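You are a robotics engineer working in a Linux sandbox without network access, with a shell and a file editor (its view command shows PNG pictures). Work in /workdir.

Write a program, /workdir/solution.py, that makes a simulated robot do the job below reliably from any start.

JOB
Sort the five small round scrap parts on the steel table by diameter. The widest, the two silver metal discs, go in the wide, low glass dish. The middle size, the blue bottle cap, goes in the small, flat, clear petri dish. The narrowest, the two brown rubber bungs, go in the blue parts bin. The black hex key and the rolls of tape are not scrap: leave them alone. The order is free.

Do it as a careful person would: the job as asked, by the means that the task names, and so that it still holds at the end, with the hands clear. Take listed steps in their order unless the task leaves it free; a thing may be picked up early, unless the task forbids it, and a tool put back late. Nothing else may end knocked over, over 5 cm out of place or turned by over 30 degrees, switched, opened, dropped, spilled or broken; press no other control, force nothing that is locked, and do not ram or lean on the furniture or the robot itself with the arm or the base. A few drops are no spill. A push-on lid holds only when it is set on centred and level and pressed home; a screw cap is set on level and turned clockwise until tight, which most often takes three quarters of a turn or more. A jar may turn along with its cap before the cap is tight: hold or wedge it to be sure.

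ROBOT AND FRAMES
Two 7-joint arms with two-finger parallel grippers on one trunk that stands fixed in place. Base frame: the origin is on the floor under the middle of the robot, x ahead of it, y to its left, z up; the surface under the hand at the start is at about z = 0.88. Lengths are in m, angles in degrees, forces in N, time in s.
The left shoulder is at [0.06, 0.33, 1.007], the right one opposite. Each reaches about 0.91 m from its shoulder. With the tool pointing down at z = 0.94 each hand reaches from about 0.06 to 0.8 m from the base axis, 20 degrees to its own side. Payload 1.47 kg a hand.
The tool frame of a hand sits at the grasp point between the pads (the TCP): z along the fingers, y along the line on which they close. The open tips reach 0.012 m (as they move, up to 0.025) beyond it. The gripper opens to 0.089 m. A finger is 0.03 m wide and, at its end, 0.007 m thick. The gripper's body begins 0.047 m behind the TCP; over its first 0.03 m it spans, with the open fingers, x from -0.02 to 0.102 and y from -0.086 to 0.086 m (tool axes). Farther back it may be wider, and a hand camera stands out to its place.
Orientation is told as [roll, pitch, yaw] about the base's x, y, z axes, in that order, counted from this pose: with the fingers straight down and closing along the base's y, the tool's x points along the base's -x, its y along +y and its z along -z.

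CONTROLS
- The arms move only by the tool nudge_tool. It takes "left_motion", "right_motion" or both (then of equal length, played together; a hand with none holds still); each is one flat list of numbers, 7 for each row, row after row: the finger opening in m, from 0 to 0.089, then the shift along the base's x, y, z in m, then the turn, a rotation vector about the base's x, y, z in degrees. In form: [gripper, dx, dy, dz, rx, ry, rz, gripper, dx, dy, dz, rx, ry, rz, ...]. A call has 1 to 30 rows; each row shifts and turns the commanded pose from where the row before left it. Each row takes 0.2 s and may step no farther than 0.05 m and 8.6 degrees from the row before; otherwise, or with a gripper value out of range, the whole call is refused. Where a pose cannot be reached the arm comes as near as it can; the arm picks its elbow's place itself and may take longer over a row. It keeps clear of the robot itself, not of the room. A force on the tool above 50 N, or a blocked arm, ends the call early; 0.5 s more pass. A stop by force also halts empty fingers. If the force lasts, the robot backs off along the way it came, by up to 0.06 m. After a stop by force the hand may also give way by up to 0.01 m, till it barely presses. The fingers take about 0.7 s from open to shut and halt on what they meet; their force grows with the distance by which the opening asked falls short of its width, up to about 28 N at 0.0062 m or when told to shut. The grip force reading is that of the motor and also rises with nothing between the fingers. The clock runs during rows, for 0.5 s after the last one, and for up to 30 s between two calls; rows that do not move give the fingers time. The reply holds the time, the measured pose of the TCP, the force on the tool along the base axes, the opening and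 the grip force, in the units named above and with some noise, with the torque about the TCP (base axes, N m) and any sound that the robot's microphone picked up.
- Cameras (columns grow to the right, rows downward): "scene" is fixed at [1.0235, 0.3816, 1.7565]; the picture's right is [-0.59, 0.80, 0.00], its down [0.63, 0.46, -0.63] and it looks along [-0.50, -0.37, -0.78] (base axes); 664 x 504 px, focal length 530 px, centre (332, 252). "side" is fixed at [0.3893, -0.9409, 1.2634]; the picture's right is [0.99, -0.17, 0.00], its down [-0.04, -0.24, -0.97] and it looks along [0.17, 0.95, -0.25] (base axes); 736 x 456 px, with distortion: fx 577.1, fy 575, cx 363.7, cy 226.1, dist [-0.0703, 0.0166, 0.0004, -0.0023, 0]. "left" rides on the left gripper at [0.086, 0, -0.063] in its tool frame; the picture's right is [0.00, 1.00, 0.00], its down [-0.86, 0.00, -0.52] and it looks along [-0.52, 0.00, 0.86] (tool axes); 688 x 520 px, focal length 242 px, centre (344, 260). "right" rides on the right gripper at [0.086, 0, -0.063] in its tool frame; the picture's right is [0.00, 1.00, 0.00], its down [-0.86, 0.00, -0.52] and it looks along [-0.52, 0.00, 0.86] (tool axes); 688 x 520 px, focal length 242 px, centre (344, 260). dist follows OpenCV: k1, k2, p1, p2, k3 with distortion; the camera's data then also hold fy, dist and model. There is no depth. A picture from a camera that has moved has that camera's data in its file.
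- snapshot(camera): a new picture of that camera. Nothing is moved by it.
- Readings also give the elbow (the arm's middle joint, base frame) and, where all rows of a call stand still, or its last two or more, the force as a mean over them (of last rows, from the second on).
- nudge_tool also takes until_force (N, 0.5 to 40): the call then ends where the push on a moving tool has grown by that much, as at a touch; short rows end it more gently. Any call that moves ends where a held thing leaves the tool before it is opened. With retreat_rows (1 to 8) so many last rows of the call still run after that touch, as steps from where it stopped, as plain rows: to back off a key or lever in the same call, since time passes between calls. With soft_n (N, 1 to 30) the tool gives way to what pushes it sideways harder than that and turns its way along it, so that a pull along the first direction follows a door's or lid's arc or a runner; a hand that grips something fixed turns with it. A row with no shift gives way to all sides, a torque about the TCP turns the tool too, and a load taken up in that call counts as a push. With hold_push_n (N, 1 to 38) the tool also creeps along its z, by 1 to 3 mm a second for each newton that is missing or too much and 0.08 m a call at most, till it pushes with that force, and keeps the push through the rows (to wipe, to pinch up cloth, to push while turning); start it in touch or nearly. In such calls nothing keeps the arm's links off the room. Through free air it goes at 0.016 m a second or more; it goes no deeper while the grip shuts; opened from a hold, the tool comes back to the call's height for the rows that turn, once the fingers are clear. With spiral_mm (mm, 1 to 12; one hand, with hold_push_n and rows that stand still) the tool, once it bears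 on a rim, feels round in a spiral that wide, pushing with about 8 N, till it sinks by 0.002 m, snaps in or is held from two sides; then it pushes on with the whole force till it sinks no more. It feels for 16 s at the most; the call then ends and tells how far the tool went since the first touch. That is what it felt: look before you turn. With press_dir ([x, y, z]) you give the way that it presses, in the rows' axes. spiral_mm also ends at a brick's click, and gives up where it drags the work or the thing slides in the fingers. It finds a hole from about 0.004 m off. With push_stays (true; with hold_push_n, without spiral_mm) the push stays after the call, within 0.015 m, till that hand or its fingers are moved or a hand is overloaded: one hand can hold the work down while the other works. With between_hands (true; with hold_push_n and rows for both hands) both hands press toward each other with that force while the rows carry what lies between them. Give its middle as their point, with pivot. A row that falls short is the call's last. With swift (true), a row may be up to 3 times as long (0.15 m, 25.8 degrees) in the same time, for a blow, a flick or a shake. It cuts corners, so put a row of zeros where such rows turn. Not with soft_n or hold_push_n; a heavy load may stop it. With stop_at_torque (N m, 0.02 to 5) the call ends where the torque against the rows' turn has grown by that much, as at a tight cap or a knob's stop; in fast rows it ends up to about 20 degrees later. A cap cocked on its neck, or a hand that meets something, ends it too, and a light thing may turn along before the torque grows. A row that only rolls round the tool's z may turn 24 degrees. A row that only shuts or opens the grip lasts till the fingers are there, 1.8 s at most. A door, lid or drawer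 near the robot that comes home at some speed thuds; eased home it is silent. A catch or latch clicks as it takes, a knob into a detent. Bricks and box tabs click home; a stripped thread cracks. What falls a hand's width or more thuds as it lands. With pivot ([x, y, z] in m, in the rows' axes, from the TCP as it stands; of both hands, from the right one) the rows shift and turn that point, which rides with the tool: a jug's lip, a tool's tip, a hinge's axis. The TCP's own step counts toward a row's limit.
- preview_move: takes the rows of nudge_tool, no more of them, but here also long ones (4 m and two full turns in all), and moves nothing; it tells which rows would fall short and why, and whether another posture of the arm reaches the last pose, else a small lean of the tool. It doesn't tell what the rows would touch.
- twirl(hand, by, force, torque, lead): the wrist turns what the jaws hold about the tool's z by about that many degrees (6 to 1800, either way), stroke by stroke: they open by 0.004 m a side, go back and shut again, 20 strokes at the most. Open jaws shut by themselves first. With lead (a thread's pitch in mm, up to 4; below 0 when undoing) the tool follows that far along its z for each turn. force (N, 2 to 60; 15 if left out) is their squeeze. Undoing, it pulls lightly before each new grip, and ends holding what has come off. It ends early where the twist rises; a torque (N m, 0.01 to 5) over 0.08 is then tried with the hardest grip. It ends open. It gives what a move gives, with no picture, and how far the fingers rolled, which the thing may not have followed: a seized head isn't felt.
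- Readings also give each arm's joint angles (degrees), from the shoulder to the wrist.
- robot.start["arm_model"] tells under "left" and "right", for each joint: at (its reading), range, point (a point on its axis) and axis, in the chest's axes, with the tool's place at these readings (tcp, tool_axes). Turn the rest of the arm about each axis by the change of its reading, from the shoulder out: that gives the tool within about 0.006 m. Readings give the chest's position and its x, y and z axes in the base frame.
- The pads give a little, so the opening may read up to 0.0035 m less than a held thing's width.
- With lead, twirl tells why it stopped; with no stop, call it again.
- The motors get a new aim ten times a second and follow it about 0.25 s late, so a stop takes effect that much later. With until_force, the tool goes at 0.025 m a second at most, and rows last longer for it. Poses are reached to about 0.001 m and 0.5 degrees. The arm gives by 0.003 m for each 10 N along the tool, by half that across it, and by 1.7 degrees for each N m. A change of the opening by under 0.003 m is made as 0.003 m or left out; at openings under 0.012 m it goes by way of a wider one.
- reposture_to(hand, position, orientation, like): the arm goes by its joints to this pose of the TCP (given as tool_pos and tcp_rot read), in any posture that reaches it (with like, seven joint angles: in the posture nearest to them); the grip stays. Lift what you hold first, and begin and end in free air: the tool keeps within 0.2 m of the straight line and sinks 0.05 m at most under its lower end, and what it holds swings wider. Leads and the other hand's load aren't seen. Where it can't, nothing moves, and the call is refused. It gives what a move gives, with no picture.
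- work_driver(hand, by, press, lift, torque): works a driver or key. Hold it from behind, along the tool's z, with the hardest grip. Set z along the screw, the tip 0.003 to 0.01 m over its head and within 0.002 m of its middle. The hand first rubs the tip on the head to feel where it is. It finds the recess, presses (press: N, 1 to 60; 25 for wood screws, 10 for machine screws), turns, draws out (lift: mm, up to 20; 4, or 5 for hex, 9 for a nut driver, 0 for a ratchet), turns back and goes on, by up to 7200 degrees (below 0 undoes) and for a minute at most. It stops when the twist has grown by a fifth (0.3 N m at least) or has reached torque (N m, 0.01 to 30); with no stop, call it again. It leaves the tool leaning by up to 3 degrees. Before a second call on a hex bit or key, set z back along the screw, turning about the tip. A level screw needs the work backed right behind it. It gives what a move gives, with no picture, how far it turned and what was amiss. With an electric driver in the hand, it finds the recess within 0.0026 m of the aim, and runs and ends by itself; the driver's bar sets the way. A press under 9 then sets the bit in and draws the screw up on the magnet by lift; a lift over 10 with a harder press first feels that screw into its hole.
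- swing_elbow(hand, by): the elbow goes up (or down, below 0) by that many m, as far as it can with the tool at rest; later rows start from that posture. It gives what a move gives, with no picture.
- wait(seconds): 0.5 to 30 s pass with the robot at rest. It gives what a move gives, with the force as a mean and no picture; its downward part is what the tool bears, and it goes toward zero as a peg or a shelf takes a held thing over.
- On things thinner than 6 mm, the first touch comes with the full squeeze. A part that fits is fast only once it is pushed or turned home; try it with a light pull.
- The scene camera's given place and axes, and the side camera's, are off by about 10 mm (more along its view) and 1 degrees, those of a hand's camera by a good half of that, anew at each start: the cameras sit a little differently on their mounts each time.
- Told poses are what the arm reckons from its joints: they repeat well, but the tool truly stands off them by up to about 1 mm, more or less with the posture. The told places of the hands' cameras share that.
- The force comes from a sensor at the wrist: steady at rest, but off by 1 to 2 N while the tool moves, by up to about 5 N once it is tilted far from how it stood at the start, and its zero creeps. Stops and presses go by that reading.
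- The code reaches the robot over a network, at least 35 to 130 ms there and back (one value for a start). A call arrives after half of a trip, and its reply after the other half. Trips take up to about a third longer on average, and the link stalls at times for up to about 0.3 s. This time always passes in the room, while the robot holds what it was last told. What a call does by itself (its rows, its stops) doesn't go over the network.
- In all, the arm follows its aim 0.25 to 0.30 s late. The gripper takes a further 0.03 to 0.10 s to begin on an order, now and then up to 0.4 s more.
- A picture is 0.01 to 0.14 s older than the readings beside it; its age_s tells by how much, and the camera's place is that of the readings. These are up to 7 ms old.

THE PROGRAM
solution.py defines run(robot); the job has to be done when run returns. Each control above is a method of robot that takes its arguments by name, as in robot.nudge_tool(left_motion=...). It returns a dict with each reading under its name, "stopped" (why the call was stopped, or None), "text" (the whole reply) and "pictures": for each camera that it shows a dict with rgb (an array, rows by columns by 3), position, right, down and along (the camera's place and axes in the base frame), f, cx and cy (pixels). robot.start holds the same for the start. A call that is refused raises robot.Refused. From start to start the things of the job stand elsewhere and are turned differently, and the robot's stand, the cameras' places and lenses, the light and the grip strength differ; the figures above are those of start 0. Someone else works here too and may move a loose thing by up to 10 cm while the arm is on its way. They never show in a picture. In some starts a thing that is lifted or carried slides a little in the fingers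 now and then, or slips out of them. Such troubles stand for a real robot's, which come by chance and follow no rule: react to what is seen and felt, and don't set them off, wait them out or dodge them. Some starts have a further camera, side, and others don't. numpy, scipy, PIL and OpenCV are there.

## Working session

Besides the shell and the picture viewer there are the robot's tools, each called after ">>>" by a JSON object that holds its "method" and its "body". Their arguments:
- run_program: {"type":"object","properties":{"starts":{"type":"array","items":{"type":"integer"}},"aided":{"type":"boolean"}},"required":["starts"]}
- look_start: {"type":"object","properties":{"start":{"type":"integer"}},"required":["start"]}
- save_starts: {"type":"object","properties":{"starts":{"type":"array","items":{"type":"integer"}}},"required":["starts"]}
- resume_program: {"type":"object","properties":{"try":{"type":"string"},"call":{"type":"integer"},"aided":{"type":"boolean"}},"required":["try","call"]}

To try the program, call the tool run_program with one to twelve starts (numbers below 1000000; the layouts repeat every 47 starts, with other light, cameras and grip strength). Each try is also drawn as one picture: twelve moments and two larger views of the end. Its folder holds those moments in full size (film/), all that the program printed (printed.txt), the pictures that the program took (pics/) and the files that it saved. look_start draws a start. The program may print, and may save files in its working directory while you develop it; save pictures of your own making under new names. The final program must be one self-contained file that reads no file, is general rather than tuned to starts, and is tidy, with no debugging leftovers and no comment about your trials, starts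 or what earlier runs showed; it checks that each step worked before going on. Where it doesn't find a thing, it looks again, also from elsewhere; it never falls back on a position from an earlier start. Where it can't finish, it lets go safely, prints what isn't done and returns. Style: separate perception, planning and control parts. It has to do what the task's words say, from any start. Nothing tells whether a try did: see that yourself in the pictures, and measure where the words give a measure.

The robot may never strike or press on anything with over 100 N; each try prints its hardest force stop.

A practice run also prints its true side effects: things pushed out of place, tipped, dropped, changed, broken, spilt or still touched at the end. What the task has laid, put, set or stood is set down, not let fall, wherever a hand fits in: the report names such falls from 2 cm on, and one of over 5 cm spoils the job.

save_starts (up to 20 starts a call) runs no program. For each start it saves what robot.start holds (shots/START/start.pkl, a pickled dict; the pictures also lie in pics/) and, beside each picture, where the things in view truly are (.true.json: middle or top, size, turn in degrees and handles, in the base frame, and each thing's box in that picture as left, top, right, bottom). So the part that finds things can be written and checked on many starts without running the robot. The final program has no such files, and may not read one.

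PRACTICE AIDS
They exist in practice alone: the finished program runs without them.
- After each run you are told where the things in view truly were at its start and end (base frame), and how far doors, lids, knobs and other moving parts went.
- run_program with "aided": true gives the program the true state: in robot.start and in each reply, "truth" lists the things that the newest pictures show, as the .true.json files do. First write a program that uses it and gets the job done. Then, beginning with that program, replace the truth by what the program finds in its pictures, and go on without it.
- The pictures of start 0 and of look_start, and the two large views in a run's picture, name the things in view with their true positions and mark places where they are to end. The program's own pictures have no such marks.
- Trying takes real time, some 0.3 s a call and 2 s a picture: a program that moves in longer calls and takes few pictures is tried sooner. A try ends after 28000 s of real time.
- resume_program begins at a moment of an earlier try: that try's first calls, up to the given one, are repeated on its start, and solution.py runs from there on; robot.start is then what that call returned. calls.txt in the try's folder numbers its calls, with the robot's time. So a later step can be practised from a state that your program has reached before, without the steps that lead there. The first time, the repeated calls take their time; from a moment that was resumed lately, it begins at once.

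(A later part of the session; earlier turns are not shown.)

>>> {"method": "run_program", "body": {"starts": [518,1083,4938,19134,47429,4145,235057,15664,564016,3027,36539,940072], "aided": true}}

```text
start 518: the program ran to its end; ended at 199 s after 99 calls; force stops 0; side effects: none; picture: runs/018_start518/film.png
truly, at the start (base frame, m): blank flange middle [0.67, -0.3, 0.89], turned -90.0 degrees; crystallising dish middle [0.475, -0.27, 0.922], turned -90.0 degrees; blank flange middle [0.59, -0.4, 0.89], turned -90.0 degrees; cap middle [0.31, -0.38, 0.893], turned -90.0 degrees; petri dish middle [0.226, -0.482, 0.887], turned -175.0 degrees; rubber bung middle [0.37, -0.404, 0.895], turned -95.0 degrees; parts bin middle [0.628, -0.682, 0.942], turned -104.0 degrees; rubber bung middle [0.316, -0.587, 0.895], turned -101.0 degrees; lab wipes box middle [0.667, -0.054, 1.051], turned -101.0 degrees
truly, at the end (base frame, m): blank flange middle [0.448, -0.248, 0.894], turned -103.0 degrees; crystallising dish middle [0.475, -0.27, 0.922], turned -90.0 degrees; blank flange middle [0.489, -0.302, 0.894], turned -149.0 degrees; cap middle [0.228, -0.481, 0.897], turned -105.0 degrees; petri dish middle [0.226, -0.482, 0.887], turned -175.0 degrees; rubber bung middle [0.593, -0.696, 0.899], turned -122.0 degrees; parts bin middle [0.628, -0.682, 0.942], turned -104.0 degrees; rubber bung middle [0.67, -0.722, 0.899], turned -110.0 degrees
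All five parts are sorted.
calls 99 t 198 cpu 35 take 5 swing 1

start 1083: the program ran to its end; ended at 215 s after 118 calls; force stops 0; side effects: none; picture: runs/018_start1083/film.png
truly, at the start (base frame, m): blank flange middle [0.686, 0.191, 0.89], turned -45.0 degrees; crystallising dish middle [0.527, 0.074, 0.922], turned -45.0 degrees; blank flange middle [0.722, 0.029, 0.89], turned -3.0 degrees; cap middle [0.488, -0.12, 0.893], turned -45.0 degrees; petri dish middle [0.621, -0.27, 0.887], turned -78.0 degrees; rubber bung middle [0.632, -0.069, 0.895], turned -92.0 degrees; parts bin middle [0.804, -0.125, 0.942], turned -26.0 degrees; rubber bung middle [0.525, -0.343, 0.895], turned 55.0 degrees; lab wipes box middle [0.51, 0.363, 1.051], turned -56.0 degrees
truly, at the end (base frame, m): blank flange middle [0.516, 0.118, 0.894], turned -64.0 degrees; crystallising dish middle [0.527, 0.074, 0.922], turned -45.0 degrees; blank flange middle [0.574, 0.073, 0.894], turned -9.0 degrees; cap middle [0.621, -0.268, 0.897], turned -65.0 degrees; petri dish middle [0.622, -0.27, 0.887], turned -78.0 degrees; rubber bung middle [0.826, -0.164, 0.899], turned -110.0 degrees; parts bin middle [0.804, -0.125, 0.942], turned -26.0 degrees; rubber bung middle [0.849, -0.057, 0.899], turned 58.0 degrees; grey spray bottle trigger middle [0.588, 0.514, 1.135], turned to -0.0 degrees (shut 0.0, open 20.0); lab wipes box middle [0.51, 0.363, 1.051], turned -56.0 degrees; grey spray bottle middle [0.571, 0.537, 1.035], turned -55.0 degrees
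truly, parts that move: grey spray bottle trigger turns from 0 (shut) to 20 (open) degrees: -0 at the start, -0 to -0 on the way, -0 at the end
Trouble: the disc slipped out of the fingers.
All five parts are sorted.
calls 118 t 215 cpu 44 take 6 recover 1 swing 2

start 4938: the program ran to its end; ended at 256 s after 132 calls; force stops 0; side effects: none; picture: runs/018_start4938/film.png
truly, at the start (base frame, m): blank flange middle [0.65, 0.227, 0.89], turned -45.0 degrees; crystallising dish middle [0.491, 0.109, 0.922], turned -45.0 degrees; blank flange middle [0.665, 0.099, 0.89], turned -45.0 degrees; cap middle [0.453, -0.085, 0.893], turned -45.0 degrees; petri dish middle [0.521, -0.185, 0.887], turned -33.0 degrees; rubber bung middle [0.595, -0.252, 0.895], turned 31.0 degrees; parts bin middle [0.811, -0.078, 0.942], turned 56.0 degrees; rubber bung middle [0.551, -0.348, 0.895], turned -14.0 degrees; lab wipes box middle [0.474, 0.398, 1.051], turned -56.0 degrees
truly, at the end (base frame, m): blank flange middle [0.508, 0.072, 0.894], turned -156.0 degrees; crystallising dish middle [0.491, 0.109, 0.922], turned -45.0 degrees; blank flange middle [0.51, 0.143, 0.894], turned 13.0 degrees; cap middle [0.522, -0.186, 0.897], turned -46.0 degrees; petri dish middle [0.521, -0.186, 0.887], turned -33.0 degrees; rubber bung middle [0.852, -0.077, 0.899], turned 18.0 degrees; parts bin middle [0.808, -0.076, 0.942], turned 57.0 degrees; rubber bung middle [0.848, -0.144, 0.899], turned -81.0 degrees; grey spray bottle trigger middle [0.552, 0.549, 1.135], turned to -0.0 degrees (shut 0.0, open 20.0); lab wipes box middle [0.474, 0.398, 1.051], turned -56.0 degrees
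truly, parts that move: grey spray bottle trigger turns from 0 (shut) to 20 (open) degrees: -0 at the start, -0 to -0 on the way, -0 at the end; yellow spray bottle trigger turns from 0 (shut) to 20 (open) degrees: -0 at the start, -0 to -0 on the way, -0 at the end
All five parts are sorted.
calls 132 t 255 cpu 57 take 5 slide_bin 2 swing 3

start 19134: the program ran to its end; ended at 211 s after 109 calls; force stops 0; side effects: none; picture: runs/018_start19134/film.png
truly, at the start (base frame, m): blank flange middle [0.615, 0.262, 0.89], turned -45.0 degrees; crystallising dish middle [0.53, 0.115, 0.922], turned -146.0 degrees; blank flange middle [0.838, 0.193, 0.89], turned 16.0 degrees; cap middle [0.417, -0.049, 0.893], turned -45.0 degrees; petri dish middle [0.461, -0.331, 0.887], turned 125.0 degrees; rubber bung middle [0.404, -0.142, 0.895], turned -10.0 degrees; parts bin middle [0.8, -0.084, 0.942], turned -65.0 degrees; rubber bung middle [0.474, -0.179, 0.895], turned 77.0 degrees; lab wipes box middle [0.439, 0.433, 1.051], turned -56.0 degrees
truly, at the end (base frame, m): blank flange middle [0.567, 0.134, 0.894], turned -61.0 degrees; crystallising dish middle [0.53, 0.115, 0.922], turned -146.0 degrees; blank flange middle [0.54, 0.068, 0.894], turned -45.0 degrees; cap middle [0.461, -0.331, 0.897], turned -93.0 degrees; petri dish middle [0.462, -0.331, 0.887], turned 125.0 degrees; rubber bung middle [0.814, -0.058, 0.899], turned 88.0 degrees; parts bin middle [0.8, -0.084, 0.942], turned -65.0 degrees; rubber bung middle [0.814, -0.115, 0.899], turned -15.0 degrees; grey spray bottle trigger middle [0.517, 0.585, 1.135], turned to -0.0 degrees (shut 0.0, open 20.0); lab wipes box middle [0.439, 0.433, 1.051], turned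 -56.0 degrees
truly, parts that move: grey spray bottle trigger turns from 0 (shut) to 20 (open) degrees: -0 at the start, -0 to -0 on the way, -0 at the end
All five parts are sorted.
calls 109 t 211 cpu 37 take 5 swing 4

start 47429: the program ran to its end; ended at 345 s after 176 calls; force stops 0; side effects: none; picture: runs/018_start47429/film.png
truly, at the start (base frame, m): blank flange middle [0.651, 0.226, 0.89], turned -45.0 degrees; crystallising dish middle [0.43, 0.122, 0.922], turned -140.0 degrees; blank flange middle [0.832, 0.248, 0.89], turned 161.0 degrees; cap middle [0.453, -0.085, 0.893], turned -45.0 degrees; petri dish middle [0.678, -0.128, 0.887], turned 120.0 degrees; rubber bung middle [0.565, -0.028, 0.895], turned 157.0 degrees; parts bin middle [0.891, -0.03, 0.942], turned 142.0 degrees; rubber bung middle [0.6, -0.427, 0.895], turned 81.0 degrees; lab wipes box middle [0.475, 0.398, 1.051], turned -56.0 degrees
truly, at the end (base frame, m): blank flange middle [0.401, 0.132, 0.894], turned -81.0 degrees; crystallising dish middle [0.43, 0.122, 0.922], turned -140.0 degrees; blank flange middle [0.474, 0.139, 0.894], turned 154.0 degrees; cap middle [0.68, -0.129, 0.897], turned -44.0 degrees; petri dish middle [0.679, -0.127, 0.887], turned 120.0 degrees; rubber bung middle [0.931, -0.033, 0.899], turned 171.0 degrees; parts bin middle [0.891, -0.031, 0.942], turned 141.0 degrees; rubber bung middle [0.895, -0.004, 0.899], turned 16.0 degrees; grey spray bottle trigger middle [0.553, 0.549, 1.135], turned to -0.0 degrees (shut 0.0, open 20.0); lab wipes box middle [0.475, 0.398, 1.051], turned -56.0 degrees
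truly, parts that move: grey spray bottle trigger turns from 0 (shut) to 20 (open) degrees: -0 at the start, -0 to -0 on the way, -0 at the end; yellow spray bottle trigger turns from 0 (shut) to 20 (open) degrees: -0 at the start, -0 to -0 on the way, -0 at the end
Trouble: the fingers closed to 0 mm on the disc.
Trouble: there is no room for the bung in the bin.
Trouble: something is in the bin's way.
All five parts are sorted.
calls 176 t 345 cpu 86 take 6 slide_bin 3 look_closely 1 recover 3 swing 8

start 4145: the program ran to its end; ended at 218 s after 117 calls; force stops 0; side effects: none; picture: runs/018_start4145/film.png
truly, at the start (base frame, m): blank flange middle [0.62, -0.35, 0.89], turned -90.0 degrees; crystallising dish middle [0.428, -0.341, 0.922], turned -168.0 degrees; blank flange middle [0.72, -0.57, 0.89], turned -45.0 degrees; cap middle [0.26, -0.43, 0.893], turned -90.0 degrees; petri dish middle [0.294, -0.625, 0.887], turned 14.0 degrees; rubber bung middle [0.339, -0.524, 0.895], turned 155.0 degrees; parts bin middle [0.483, -0.654, 0.942], turned -168.0 degrees; rubber bung middle [0.133, -0.855, 0.895], turned -176.0 degrees; lab wipes box middle [0.617, -0.104, 1.051], turned -101.0 degrees
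truly, at the end (base frame, m): blank flange middle [0.412, -0.378, 0.894], turned -52.0 degrees; crystallising dish middle [0.428, -0.341, 0.922], turned -168.0 degrees; blank flange middle [0.463, -0.323, 0.894], turned -21.0 degrees; cap middle [0.293, -0.625, 0.897], turned -116.0 degrees; petri dish middle [0.294, -0.626, 0.887], turned 14.0 degrees; rubber bung middle [0.496, -0.601, 0.899], turned 172.0 degrees; parts bin middle [0.483, -0.654, 0.942], turned -168.0 degrees; rubber bung middle [0.513, -0.672, 0.899], turned -122.0 degrees
truly, parts that move: grey spray bottle trigger turns from 0 (shut) to 20 (open) degrees: -0 at the start, -0 to -0 on the way, -0 at the end; yellow spray bottle trigger turns from 0 (shut) to 20 (open) degrees: -0 at the start, -0 to -0 on the way, -0 at the end
All five parts are sorted.
calls 117 t 217 cpu 39 take 5 look_closely 1 swing 2

start 235057: the program ran to its end; ended at 234 s after 129 calls; force stops 0; side effects: none; picture: runs/018_start235057/film.png
truly, at the start (base frame, m): blank flange middle [0.651, 0.226, 0.89], turned -45.0 degrees; crystallising dish middle [0.491, 0.109, 0.922], turned -45.0 degrees; blank flange middle [0.709, 0.143, 0.89], turned -170.0 degrees; cap middle [0.453, -0.085, 0.893], turned -45.0 degrees; petri dish middle [0.514, -0.177, 0.887], turned -64.0 degrees; rubber bung middle [0.605, 0.023, 0.895], turned -13.0 degrees; parts bin middle [0.817, -0.142, 0.942], turned 112.0 degrees; rubber bung middle [0.59, -0.363, 0.895], turned 62.0 degrees; lab wipes box middle [0.475, 0.398, 1.051], turned -56.0 degrees
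truly, at the end (base frame, m): blank flange middle [0.488, 0.15, 0.894], turned -92.0 degrees; crystallising dish middle [0.491, 0.109, 0.922], turned -45.0 degrees; blank flange middle [0.512, 0.084, 0.894], turned -180.0 degrees; cap middle [0.516, -0.178, 0.897], turned -47.0 degrees; petri dish middle [0.514, -0.178, 0.887], turned -64.0 degrees; rubber bung middle [0.85, -0.167, 0.901], turned -124.0 degrees; parts bin middle [0.817, -0.142, 0.942], turned 112.0 degrees; rubber bung middle [0.91, -0.142, 0.899], turned 179.0 degrees; grey spray bottle trigger middle [0.553, 0.549, 1.135], turned to -0.0 degrees (shut 0.0, open 20.0); lab wipes box middle [0.475, 0.398, 1.051], turned -56.0 degrees
truly, parts that move: grey spray bottle trigger turns from 0 (shut) to 20 (open) degrees: -0 at the start, -0 to -0 on the way, -0 at the end; yellow spray bottle trigger turns from 0 (shut) to 20 (open) degrees: -0 at the start, -0 to -0 on the way, -0 at the end
Trouble: the fingers closed to 0 mm on the disc.
Trouble: the bung slipped out of the fingers.
Trouble: the bung slipped out of the fingers.
All five parts are sorted.
calls 129 t 234 cpu 53 take 7 recover 3 swing 1

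start 15664: the program ran to its end; ended at 210 s after 110 calls; force stops 0; side effects: none; picture: runs/018_start15664/film.png
truly, at the start (base frame, m): blank flange middle [0.686, 0.262, 0.89], turned -45.0 degrees; crystallising dish middle [0.48, 0.176, 0.922], turned -139.0 degrees; blank flange middle [0.897, 0.116, 0.89], turned 180.0 degrees; cap middle [0.488, -0.049, 0.893], turned -45.0 degrees; petri dish middle [0.507, -0.163, 0.887], turned -119.0 degrees; rubber bung middle [0.654, 0.076, 0.895], turned -86.0 degrees; parts bin middle [0.735, -0.041, 0.942], turned -38.0 degrees; rubber bung middle [0.525, -0.289, 0.895], turned 162.0 degrees; lab wipes box middle [0.51, 0.433, 1.051], turned -56.0 degrees
truly, at the end (base frame, m): blank flange middle [0.482, 0.14, 0.894], turned -97.0 degrees; crystallising dish middle [0.48, 0.176, 0.922], turned -139.0 degrees; blank flange middle [0.528, 0.194, 0.894], turned -145.0 degrees; cap middle [0.595, -0.211, 0.897], turned -66.0 degrees; petri dish middle [0.594, -0.211, 0.887], turned -119.0 degrees; rubber bung middle [0.718, -0.022, 0.899], turned 17.0 degrees; parts bin middle [0.735, -0.041, 0.942], turned -38.0 degrees; rubber bung middle [0.758, -0.056, 0.899], turned 109.0 degrees; lab wipes box middle [0.51, 0.433, 1.051], turned -56.0 degrees; grey spray bottle trigger middle [0.588, 0.585, 1.135], turned to -0.0 degrees (shut 0.0, open 20.0)
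truly, parts that move: grey spray bottle trigger turns from 0 (shut) to 20 (open) degrees: -0 at the start, -0 to -0 on the way, -0 at the end
All five parts are sorted.
calls 110 t 210 cpu 38 take 5 swing 3

start 564016: the program ran to its end; ended at 216 s after 104 calls; force stops 0; side effects: none; picture: runs/018_start564016/film.png
truly, at the start (base frame, m): blank flange middle [0.65, 0.227, 0.89], turned -45.0 degrees; crystallising dish middle [0.491, 0.109, 0.922], turned -45.0 degrees; blank flange middle [0.665, 0.099, 0.89], turned -45.0 degrees; cap middle [0.453, -0.085, 0.893], turned -45.0 degrees; petri dish middle [0.475, -0.272, 0.887], turned -54.0 degrees; rubber bung middle [0.391, -0.042, 0.895], turned -158.0 degrees; parts bin middle [0.781, -0.074, 0.942], turned -3.0 degrees; rubber bung middle [0.495, -0.45, 0.895], turned -43.0 degrees; lab wipes box middle [0.474, 0.398, 1.051], turned -56.0 degrees
truly, at the end (base frame, m): blank flange middle [0.502, 0.07, 0.894], turned -173.0 degrees; crystallising dish middle [0.491, 0.109, 0.922], turned -45.0 degrees; blank flange middle [0.509, 0.138, 0.894], turned 23.0 degrees; cap middle [0.477, -0.272, 0.897], turned -52.0 degrees; petri dish middle [0.475, -0.272, 0.887], turned -54.0 degrees; rubber bung middle [0.825, -0.031, 0.899], turned -174.0 degrees; parts bin middle [0.782, -0.074, 0.942], turned -3.0 degrees; rubber bung middle [0.787, -0.113, 0.899], turned 135.0 degrees; grey spray bottle trigger middle [0.552, 0.549, 1.135], turned to -0.0 degrees (shut 0.0, open 20.0); lab wipes box middle [0.474, 0.398, 1.051], turned -56.0 degrees
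truly, parts that move: grey spray bottle trigger turns from 0 (shut) to 20 (open) degrees: -0 at the start, -0 to -0 on the way, -0 at the end
All five parts are sorted.
calls 104 t 215 cpu 39 take 5 swing 3

start 3027: the program ran to its end; ended at 203 s after 106 calls; force stops 0; side effects: none; picture: runs/018_start3027/film.png
truly, at the start (base frame, m): blank flange middle [0.651, 0.156, 0.89], turned -45.0 degrees; crystallising dish middle [0.523, 0.066, 0.922], turned 139.0 degrees; blank flange middle [0.861, 0.083, 0.89], turned -48.0 degrees; cap middle [0.453, -0.156, 0.893], turned -45.0 degrees; petri dish middle [0.477, -0.284, 0.887], turned -3.0 degrees; rubber bung middle [0.572, -0.125, 0.895], turned 153.0 degrees; parts bin middle [0.805, -0.17, 0.942], turned 9.0 degrees; rubber bung middle [0.58, -0.543, 0.895], turned 114.0 degrees; lab wipes box middle [0.475, 0.327, 1.051], turned -56.0 degrees
truly, at the end (base frame, m): blank flange middle [0.488, 0.044, 0.894], turned 0.0 degrees; crystallising dish middle [0.523, 0.066, 0.922], turned 139.0 degrees; blank flange middle [0.565, 0.07, 0.894], turned -49.0 degrees; cap middle [0.478, -0.285, 0.897], turned -50.0 degrees; petri dish middle [0.477, -0.285, 0.887], turned -3.0 degrees; rubber bung middle [0.82, -0.241, 0.899], turned 147.0 degrees; parts bin middle [0.805, -0.17, 0.942], turned 9.0 degrees; rubber bung middle [0.808, -0.196, 0.899], turned 142.0 degrees; grey spray bottle trigger middle [0.553, 0.478, 1.135], turned to -0.0 degrees (shut 0.0, open 20.0); lab wipes box middle [0.475, 0.327, 1.051], turned -56.0 degrees; grey spray bottle middle [0.536, 0.502, 1.035], turned -55.0 degrees
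truly, parts that move: grey spray bottle trigger turns from 0 (shut) to 20 (open) degrees: -0 at the start, -0 to -0 on the way, -0 at the end; yellow spray bottle trigger turns from 0 (shut) to 20 (open) degrees: -0 at the start, -0 to -0 on the way, -0 at the end
All five parts are sorted.
calls 106 t 203 cpu 41 take 5 swing 2

start 36539: the program ran to its end; ended at 232 s after 117 calls; force stops 0; side effects: none; picture: runs/018_start36539/film.png
truly, at the start (base frame, m): blank flange middle [0.65, 0.227, 0.89], turned -45.0 degrees; crystallising dish middle [0.421, 0.18, 0.922], turned -47.0 degrees; blank flange middle [0.87, 0.176, 0.89], turned -179.0 degrees; cap middle [0.453, -0.085, 0.893], turned -45.0 degrees; petri dish middle [0.586, -0.159, 0.887], turned -27.0 degrees; rubber bung middle [0.392, -0.054, 0.895], turned -23.0 degrees; parts bin middle [0.809, -0.093, 0.942], turned -129.0 degrees; rubber bung middle [0.428, -0.223, 0.895], turned 49.0 degrees; lab wipes box middle [0.474, 0.398, 1.051], turned -56.0 degrees
truly, at the end (base frame, m): blank flange middle [0.411, 0.227, 0.894], turned -70.0 degrees; crystallising dish middle [0.421, 0.18, 0.922], turned -47.0 degrees; blank flange middle [0.468, 0.177, 0.894], turned 179.0 degrees; cap middle [0.587, -0.16, 0.897], turned -41.0 degrees; petri dish middle [0.586, -0.159, 0.887], turned -27.0 degrees; rubber bung middle [0.839, -0.069, 0.899], turned -37.0 degrees; parts bin middle [0.809, -0.093, 0.942], turned -129.0 degrees; rubber bung middle [0.875, -0.101, 0.899], turned 23.0 degrees; grey spray bottle trigger middle [0.552, 0.549, 1.135], turned to -0.0 degrees (shut 0.0, open 20.0); lab wipes box middle [0.474, 0.398, 1.051], turned -56.0 degrees
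truly, parts that move: grey spray bottle trigger turns from 0 (shut) to 20 (open) degrees: -0 at the start, -0 to -0 on the way, -0 at the end
Trouble: the fingers closed to 0 mm on the bung.
All five parts are sorted.
calls 117 t 232 cpu 49 take 6 recover 1 swing 2

start 940072: the program ran to its end; ended at 215 s after 106 calls; force stops 0; side effects: none; picture: runs/018_start940072/film.png
truly, at the start (base frame, m): blank flange middle [0.65, 0.227, 0.89], turned -45.0 degrees; crystallising dish middle [0.472, 0.13, 0.922], turned 44.0 degrees; blank flange middle [0.861, 0.075, 0.89], turned -159.0 degrees; cap middle [0.453, -0.085, 0.893], turned -45.0 degrees; petri dish middle [0.509, -0.414, 0.887], turned 150.0 degrees; rubber bung middle [0.679, 0.095, 0.895], turned -164.0 degrees; parts bin middle [0.769, -0.122, 0.942], turned -144.0 degrees; rubber bung middle [0.661, -0.44, 0.895], turned 49.0 degrees; lab wipes box middle [0.474, 0.398, 1.051], turned -56.0 degrees
truly, at the end (base frame, m): blank flange middle [0.461, 0.171, 0.894], turned 2.0 degrees; crystallising dish middle [0.472, 0.13, 0.922], turned 44.0 degrees; blank flange middle [0.514, 0.106, 0.894], turned -169.0 degrees; cap middle [0.51, -0.414, 0.897], turned -88.0 degrees; petri dish middle [0.51, -0.414, 0.887], turned 150.0 degrees; rubber bung middle [0.801, -0.129, 0.899], turned -157.0 degrees; parts bin middle [0.769, -0.122, 0.942], turned -144.0 degrees; rubber bung middle [0.751, -0.098, 0.899], turned -101.0 degrees
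truly, parts that move: grey spray bottle trigger turns from 0 (shut) to 20 (open) degrees: -0 at the start, -0 to -0 on the way, -0 at the end
All five parts are sorted.
calls 106 t 214 cpu 39 take 5 swing 2
```

```bash
cd /workdir/runs; grep -v "^  #" 018_start47429/trace.txt | cut -c1-210 | sed -n '38,140p'
```

```text
search  cpu 25
swing  cpu 27
  seen bung(0.598,-0.428) *bung(0.564,-0.029) bin(0.889,-0.030,142,0) *dish(0.429,0.122) *petri(0.678,-0.129) cap(0.679,-0.129) *disc(0.635,0.173)
set_down left goal c0.2 d0 [0.469 0.137 0.922] [50. 26.  0.] 0.884 cpu 27
enter goal c0.2 d0 [0.469 0.137 0.922] [50. 26.  0.] cpu 27
  seen bung(0.598,-0.428) *bung(0.564,-0.029) bin(0.889,-0.030,142,0) *dish(0.429,0.121) *petri(0.678,-0.129) cap(0.679,-0.129) *disc(0.635,0.172) *disc(0.473,0.138)
sort disc(0.635,0.172) cpu 27
search  cpu 27
best_transfer disc(0.635,0.172) dish(0.429,0.121) cpu 27
  -> ('left', np.float64(0.4), 0, 0)
take left disc(0.635,0.172) 0.0 cpu 28
  seen bung(0.598,-0.428) *bung(0.565,-0.028) bin(0.889,-0.030,142,0) dish(0.429,0.121) petri(0.678,-0.129) cap(0.679,-0.129) *disc(0.636,0.174) disc(0.473,0.138)
enter goal c0.3 d0 [0.636 0.174 0.913] [29.  0.  0.] cpu 29
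search  cpu 29
swing  cpu 31
  seen bung(0.598,-0.428) bung(0.565,-0.028) bin(0.889,-0.030,142,0) *dish(0.429,0.122) petri(0.678,-0.129) cap(0.679,-0.129) *disc(0.474,0.138)
set_down left goal c0.1 d0 [0.401 0.133 0.919] [10. -3.  0.] 0.884 cpu 31
enter goal c0.1 d0 [0.401 0.133 0.919] [10. -3.  0.] cpu 31
  seen bung(0.598,-0.428) bung(0.565,-0.028) bin(0.889,-0.030,142,0) *dish(0.429,0.122) petri(0.678,-0.129) cap(0.679,-0.129) *disc(0.473,0.139) *disc(0.401,0.132)
sort bung(0.598,-0.428) cpu 31
search  cpu 31
best_transfer bung(0.598,-0.428) bin(0.889,-0.030,142,0) cpu 31
  -> None
draw_bin_closer bin(0.889,-0.030,142,0) cpu 32
look_closely [ 0.889 -0.03 ] cpu 33
  seen bung(0.598,-0.428) bung(0.565,-0.028) *bin(0.889,-0.030,142,0) *dish(0.429,0.122) *petri(0.677,-0.128) *cap(0.679,-0.128) *disc(0.473,0.139) disc(0.401,0.132)
Trouble: there is no room for the bung in the bin.
recover cpu 34
  seen bung(0.598,-0.428) bung(0.565,-0.028) *bin(0.889,-0.030,142,0) *dish(0.429,0.122) *petri(0.677,-0.127) *cap(0.679,-0.128) *disc(0.473,0.139) disc(0.401,0.132)
survey cpu 35
  seen *bung(0.598,-0.428) *bung(0.564,-0.028) *bin(0.889,-0.030,142,0) *dish(0.429,0.122) *petri(0.677,-0.128) *cap(0.679,-0.129) *disc(0.473,0.139) *disc(0.400,0.132)
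sort bung(0.598,-0.428) cpu 39
search  cpu 39
best_transfer bung(0.598,-0.428) bin(0.889,-0.030,142,0) cpu 39
  -> ('right', np.float64(21.6), 66, 0)
draw_bin_closer bin(0.889,-0.030,142,0) cpu 40
slide_bin right bin(0.889,-0.030,142,0) [-0.085  0.068] -0.864 cpu 43
  seen bung(0.598,-0.428) *bung(0.564,-0.028) *bin(0.890,-0.029,142,0) dish(0.429,0.122) *petri(0.678,-0.128) *cap(0.680,-0.128) disc(0.473,0.139) disc(0.400,0.132)
enter goal c0.8 d0 [ 0.794 -0.033  1.   ] [30. 45.  0.] cpu 44
  seen *bung(0.598,-0.427) *bung(0.564,-0.028) *bin(0.804,0.038,93,0) *dish(0.429,0.122) *petri(0.678,-0.129) *cap(0.679,-0.129) *disc(0.473,0.139) *disc(0.400,0.132)
sort bung(0.564,-0.028) cpu 49
search  cpu 49
best_transfer bung(0.564,-0.028) bin(0.804,0.038,93,0) cpu 49
  -> ('left', np.float64(2.0), 0, 0)
take left bung(0.564,-0.028) 0.0 cpu 51
swing  cpu 53
  seen bung(0.598,-0.427) *bung(0.564,-0.028) bin(0.804,0.038,93,0) dish(0.429,0.122) *petri(0.678,-0.129) cap(0.679,-0.129) *disc(0.473,0.139) *disc(0.400,0.132)
enter goal c0.1 d0 [ 0.564 -0.028  0.915] [-20.   0.   0.] cpu 54
search  cpu 54
swing  cpu 55
  seen bung(0.598,-0.427) *bin(0.805,0.038,93,0) dish(0.429,0.122) *petri(0.678,-0.128) *cap(0.680,-0.129) disc(0.473,0.139) disc(0.400,0.132)
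set_down left goal c6.1 d8 [0.813 0.014 0.932] [-65.   8.  32.] 0.884 cpu 55
enter goal c6.1 d8 [0.813 0.014 0.932] [-65.   8.  32.] cpu 55
  seen bung(0.598,-0.427) *bin(0.805,0.039,93,0) dish(0.429,0.122) *petri(0.678,-0.128) *cap(0.680,-0.129) disc(0.473,0.139) disc(0.400,0.132) *bung(0.831,0.010)
sort bung(0.598,-0.427) cpu 55
search  cpu 55
best_transfer bung(0.598,-0.427) bin(0.805,0.039,93,0) cpu 55
  -> ('right', np.float64(11.4), 24, 0)
draw_bin_closer bin(0.805,0.039,93,0) cpu 57
take right bung(0.598,-0.427) -0.0 cpu 57
  seen *bung(0.598,-0.427) bin(0.805,0.039,93,0) dish(0.429,0.122) petri(0.678,-0.128) cap(0.680,-0.129) disc(0.473,0.139) disc(0.400,0.132) bung(0.831,0.010)
enter goal c0.0 d0 [ 0.598 -0.427  0.915] [18.  0.  0.] cpu 58
search  cpu 58
search  cpu 63
swing  cpu 66
  seen *bin(0.805,0.039,93,0) dish(0.429,0.122) petri(0.678,-0.128) cap(0.680,-0.129) disc(0.473,0.139) disc(0.400,0.132) *bung(0.829,0.010)
set_down right goal c13.5 d35 [0.817 0.042 0.959] [-112.  -16.   36.] 0.884 cpu 66
enter goal c13.5 d35 [0.817 0.042 0.959] [-112.  -16.   36.] cpu 66
  seen *bin(0.806,0.039,92,0) dish(0.429,0.122) petri(0.678,-0.128) cap(0.680,-0.129) disc(0.473,0.139) disc(0.400,0.132) *bung(0.829,0.010) *bung(0.826,0.054)
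put_bin_back cpu 67
search  cpu 67
slide_bin right bin(0.806,0.039,92,0) [ 0.085 -0.069] 0.877 cpu 68
  seen *bin(0.805,0.038,93,0) dish(0.429,0.122) *petri(0.678,-0.129) *cap(0.679,-0.129) disc(0.473,0.139) disc(0.400,0.132) *bung(0.829,0.010) *bung(0.826,0.053)
Trouble: something is in the bin's way.
recover cpu 70
  seen *bin(0.804,0.038,93,0) dish(0.429,0.122) *petri(0.677,-0.129) cap(0.679,-0.129) disc(0.473,0.139) disc(0.400,0.132) *bung(0.829,0.010) *bung(0.826,0.053)
survey cpu 70
  seen *bin(0.805,0.038,93,0) *dish(0.428,0.122) *petri(0.677,-0.130) *cap(0.679,-0.129) *disc(0.473,0.139) *disc(0.400,0.133) bung(0.829,0.010) *bung(0.827,0.054)
put_bin_back cpu 75
search  cpu 75
slide_bin right bin(0.805,0.038,93,0) [ 0.085 -0.067] 0.86 cpu 77
  seen *bin(0.804,0.039,93,0) dish(0.428,0.122) *petri(0.677,-0.130) cap(0.679,-0.129) disc(0.473,0.139) disc(0.400,0.133) *bung(0.828,0.011) *bung(0.826,0.055)
enter goal c0.8 d0 [0.735 0.108 1.002] [-30.  40.   0.] cpu 78
  seen *bin(0.889,-0.031,141,0) *dish(0.428,0.121) *petri(0.678,-0.128) *cap(0.679,-0.129) *disc(0.473,0.139) *disc(0.400,0.133) *bung(0.930,-0.032) *bung(0.894,-0.004)
survey cpu 83
  seen *bin(0.889,-0.031,141,0) *dish(0.429,0.121) *petri(0.678,-0.129) *cap(0.679,-0.129) *disc(0.473,0.139) *disc(0.400,0.132) bung(0.930,-0.032) *bung(0.894,-0.004)
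All five parts are sorted.
calls 176 t 345 cpu 86 take 6 slide_bin 3 look_closely 1 recover 3 swing 8
```

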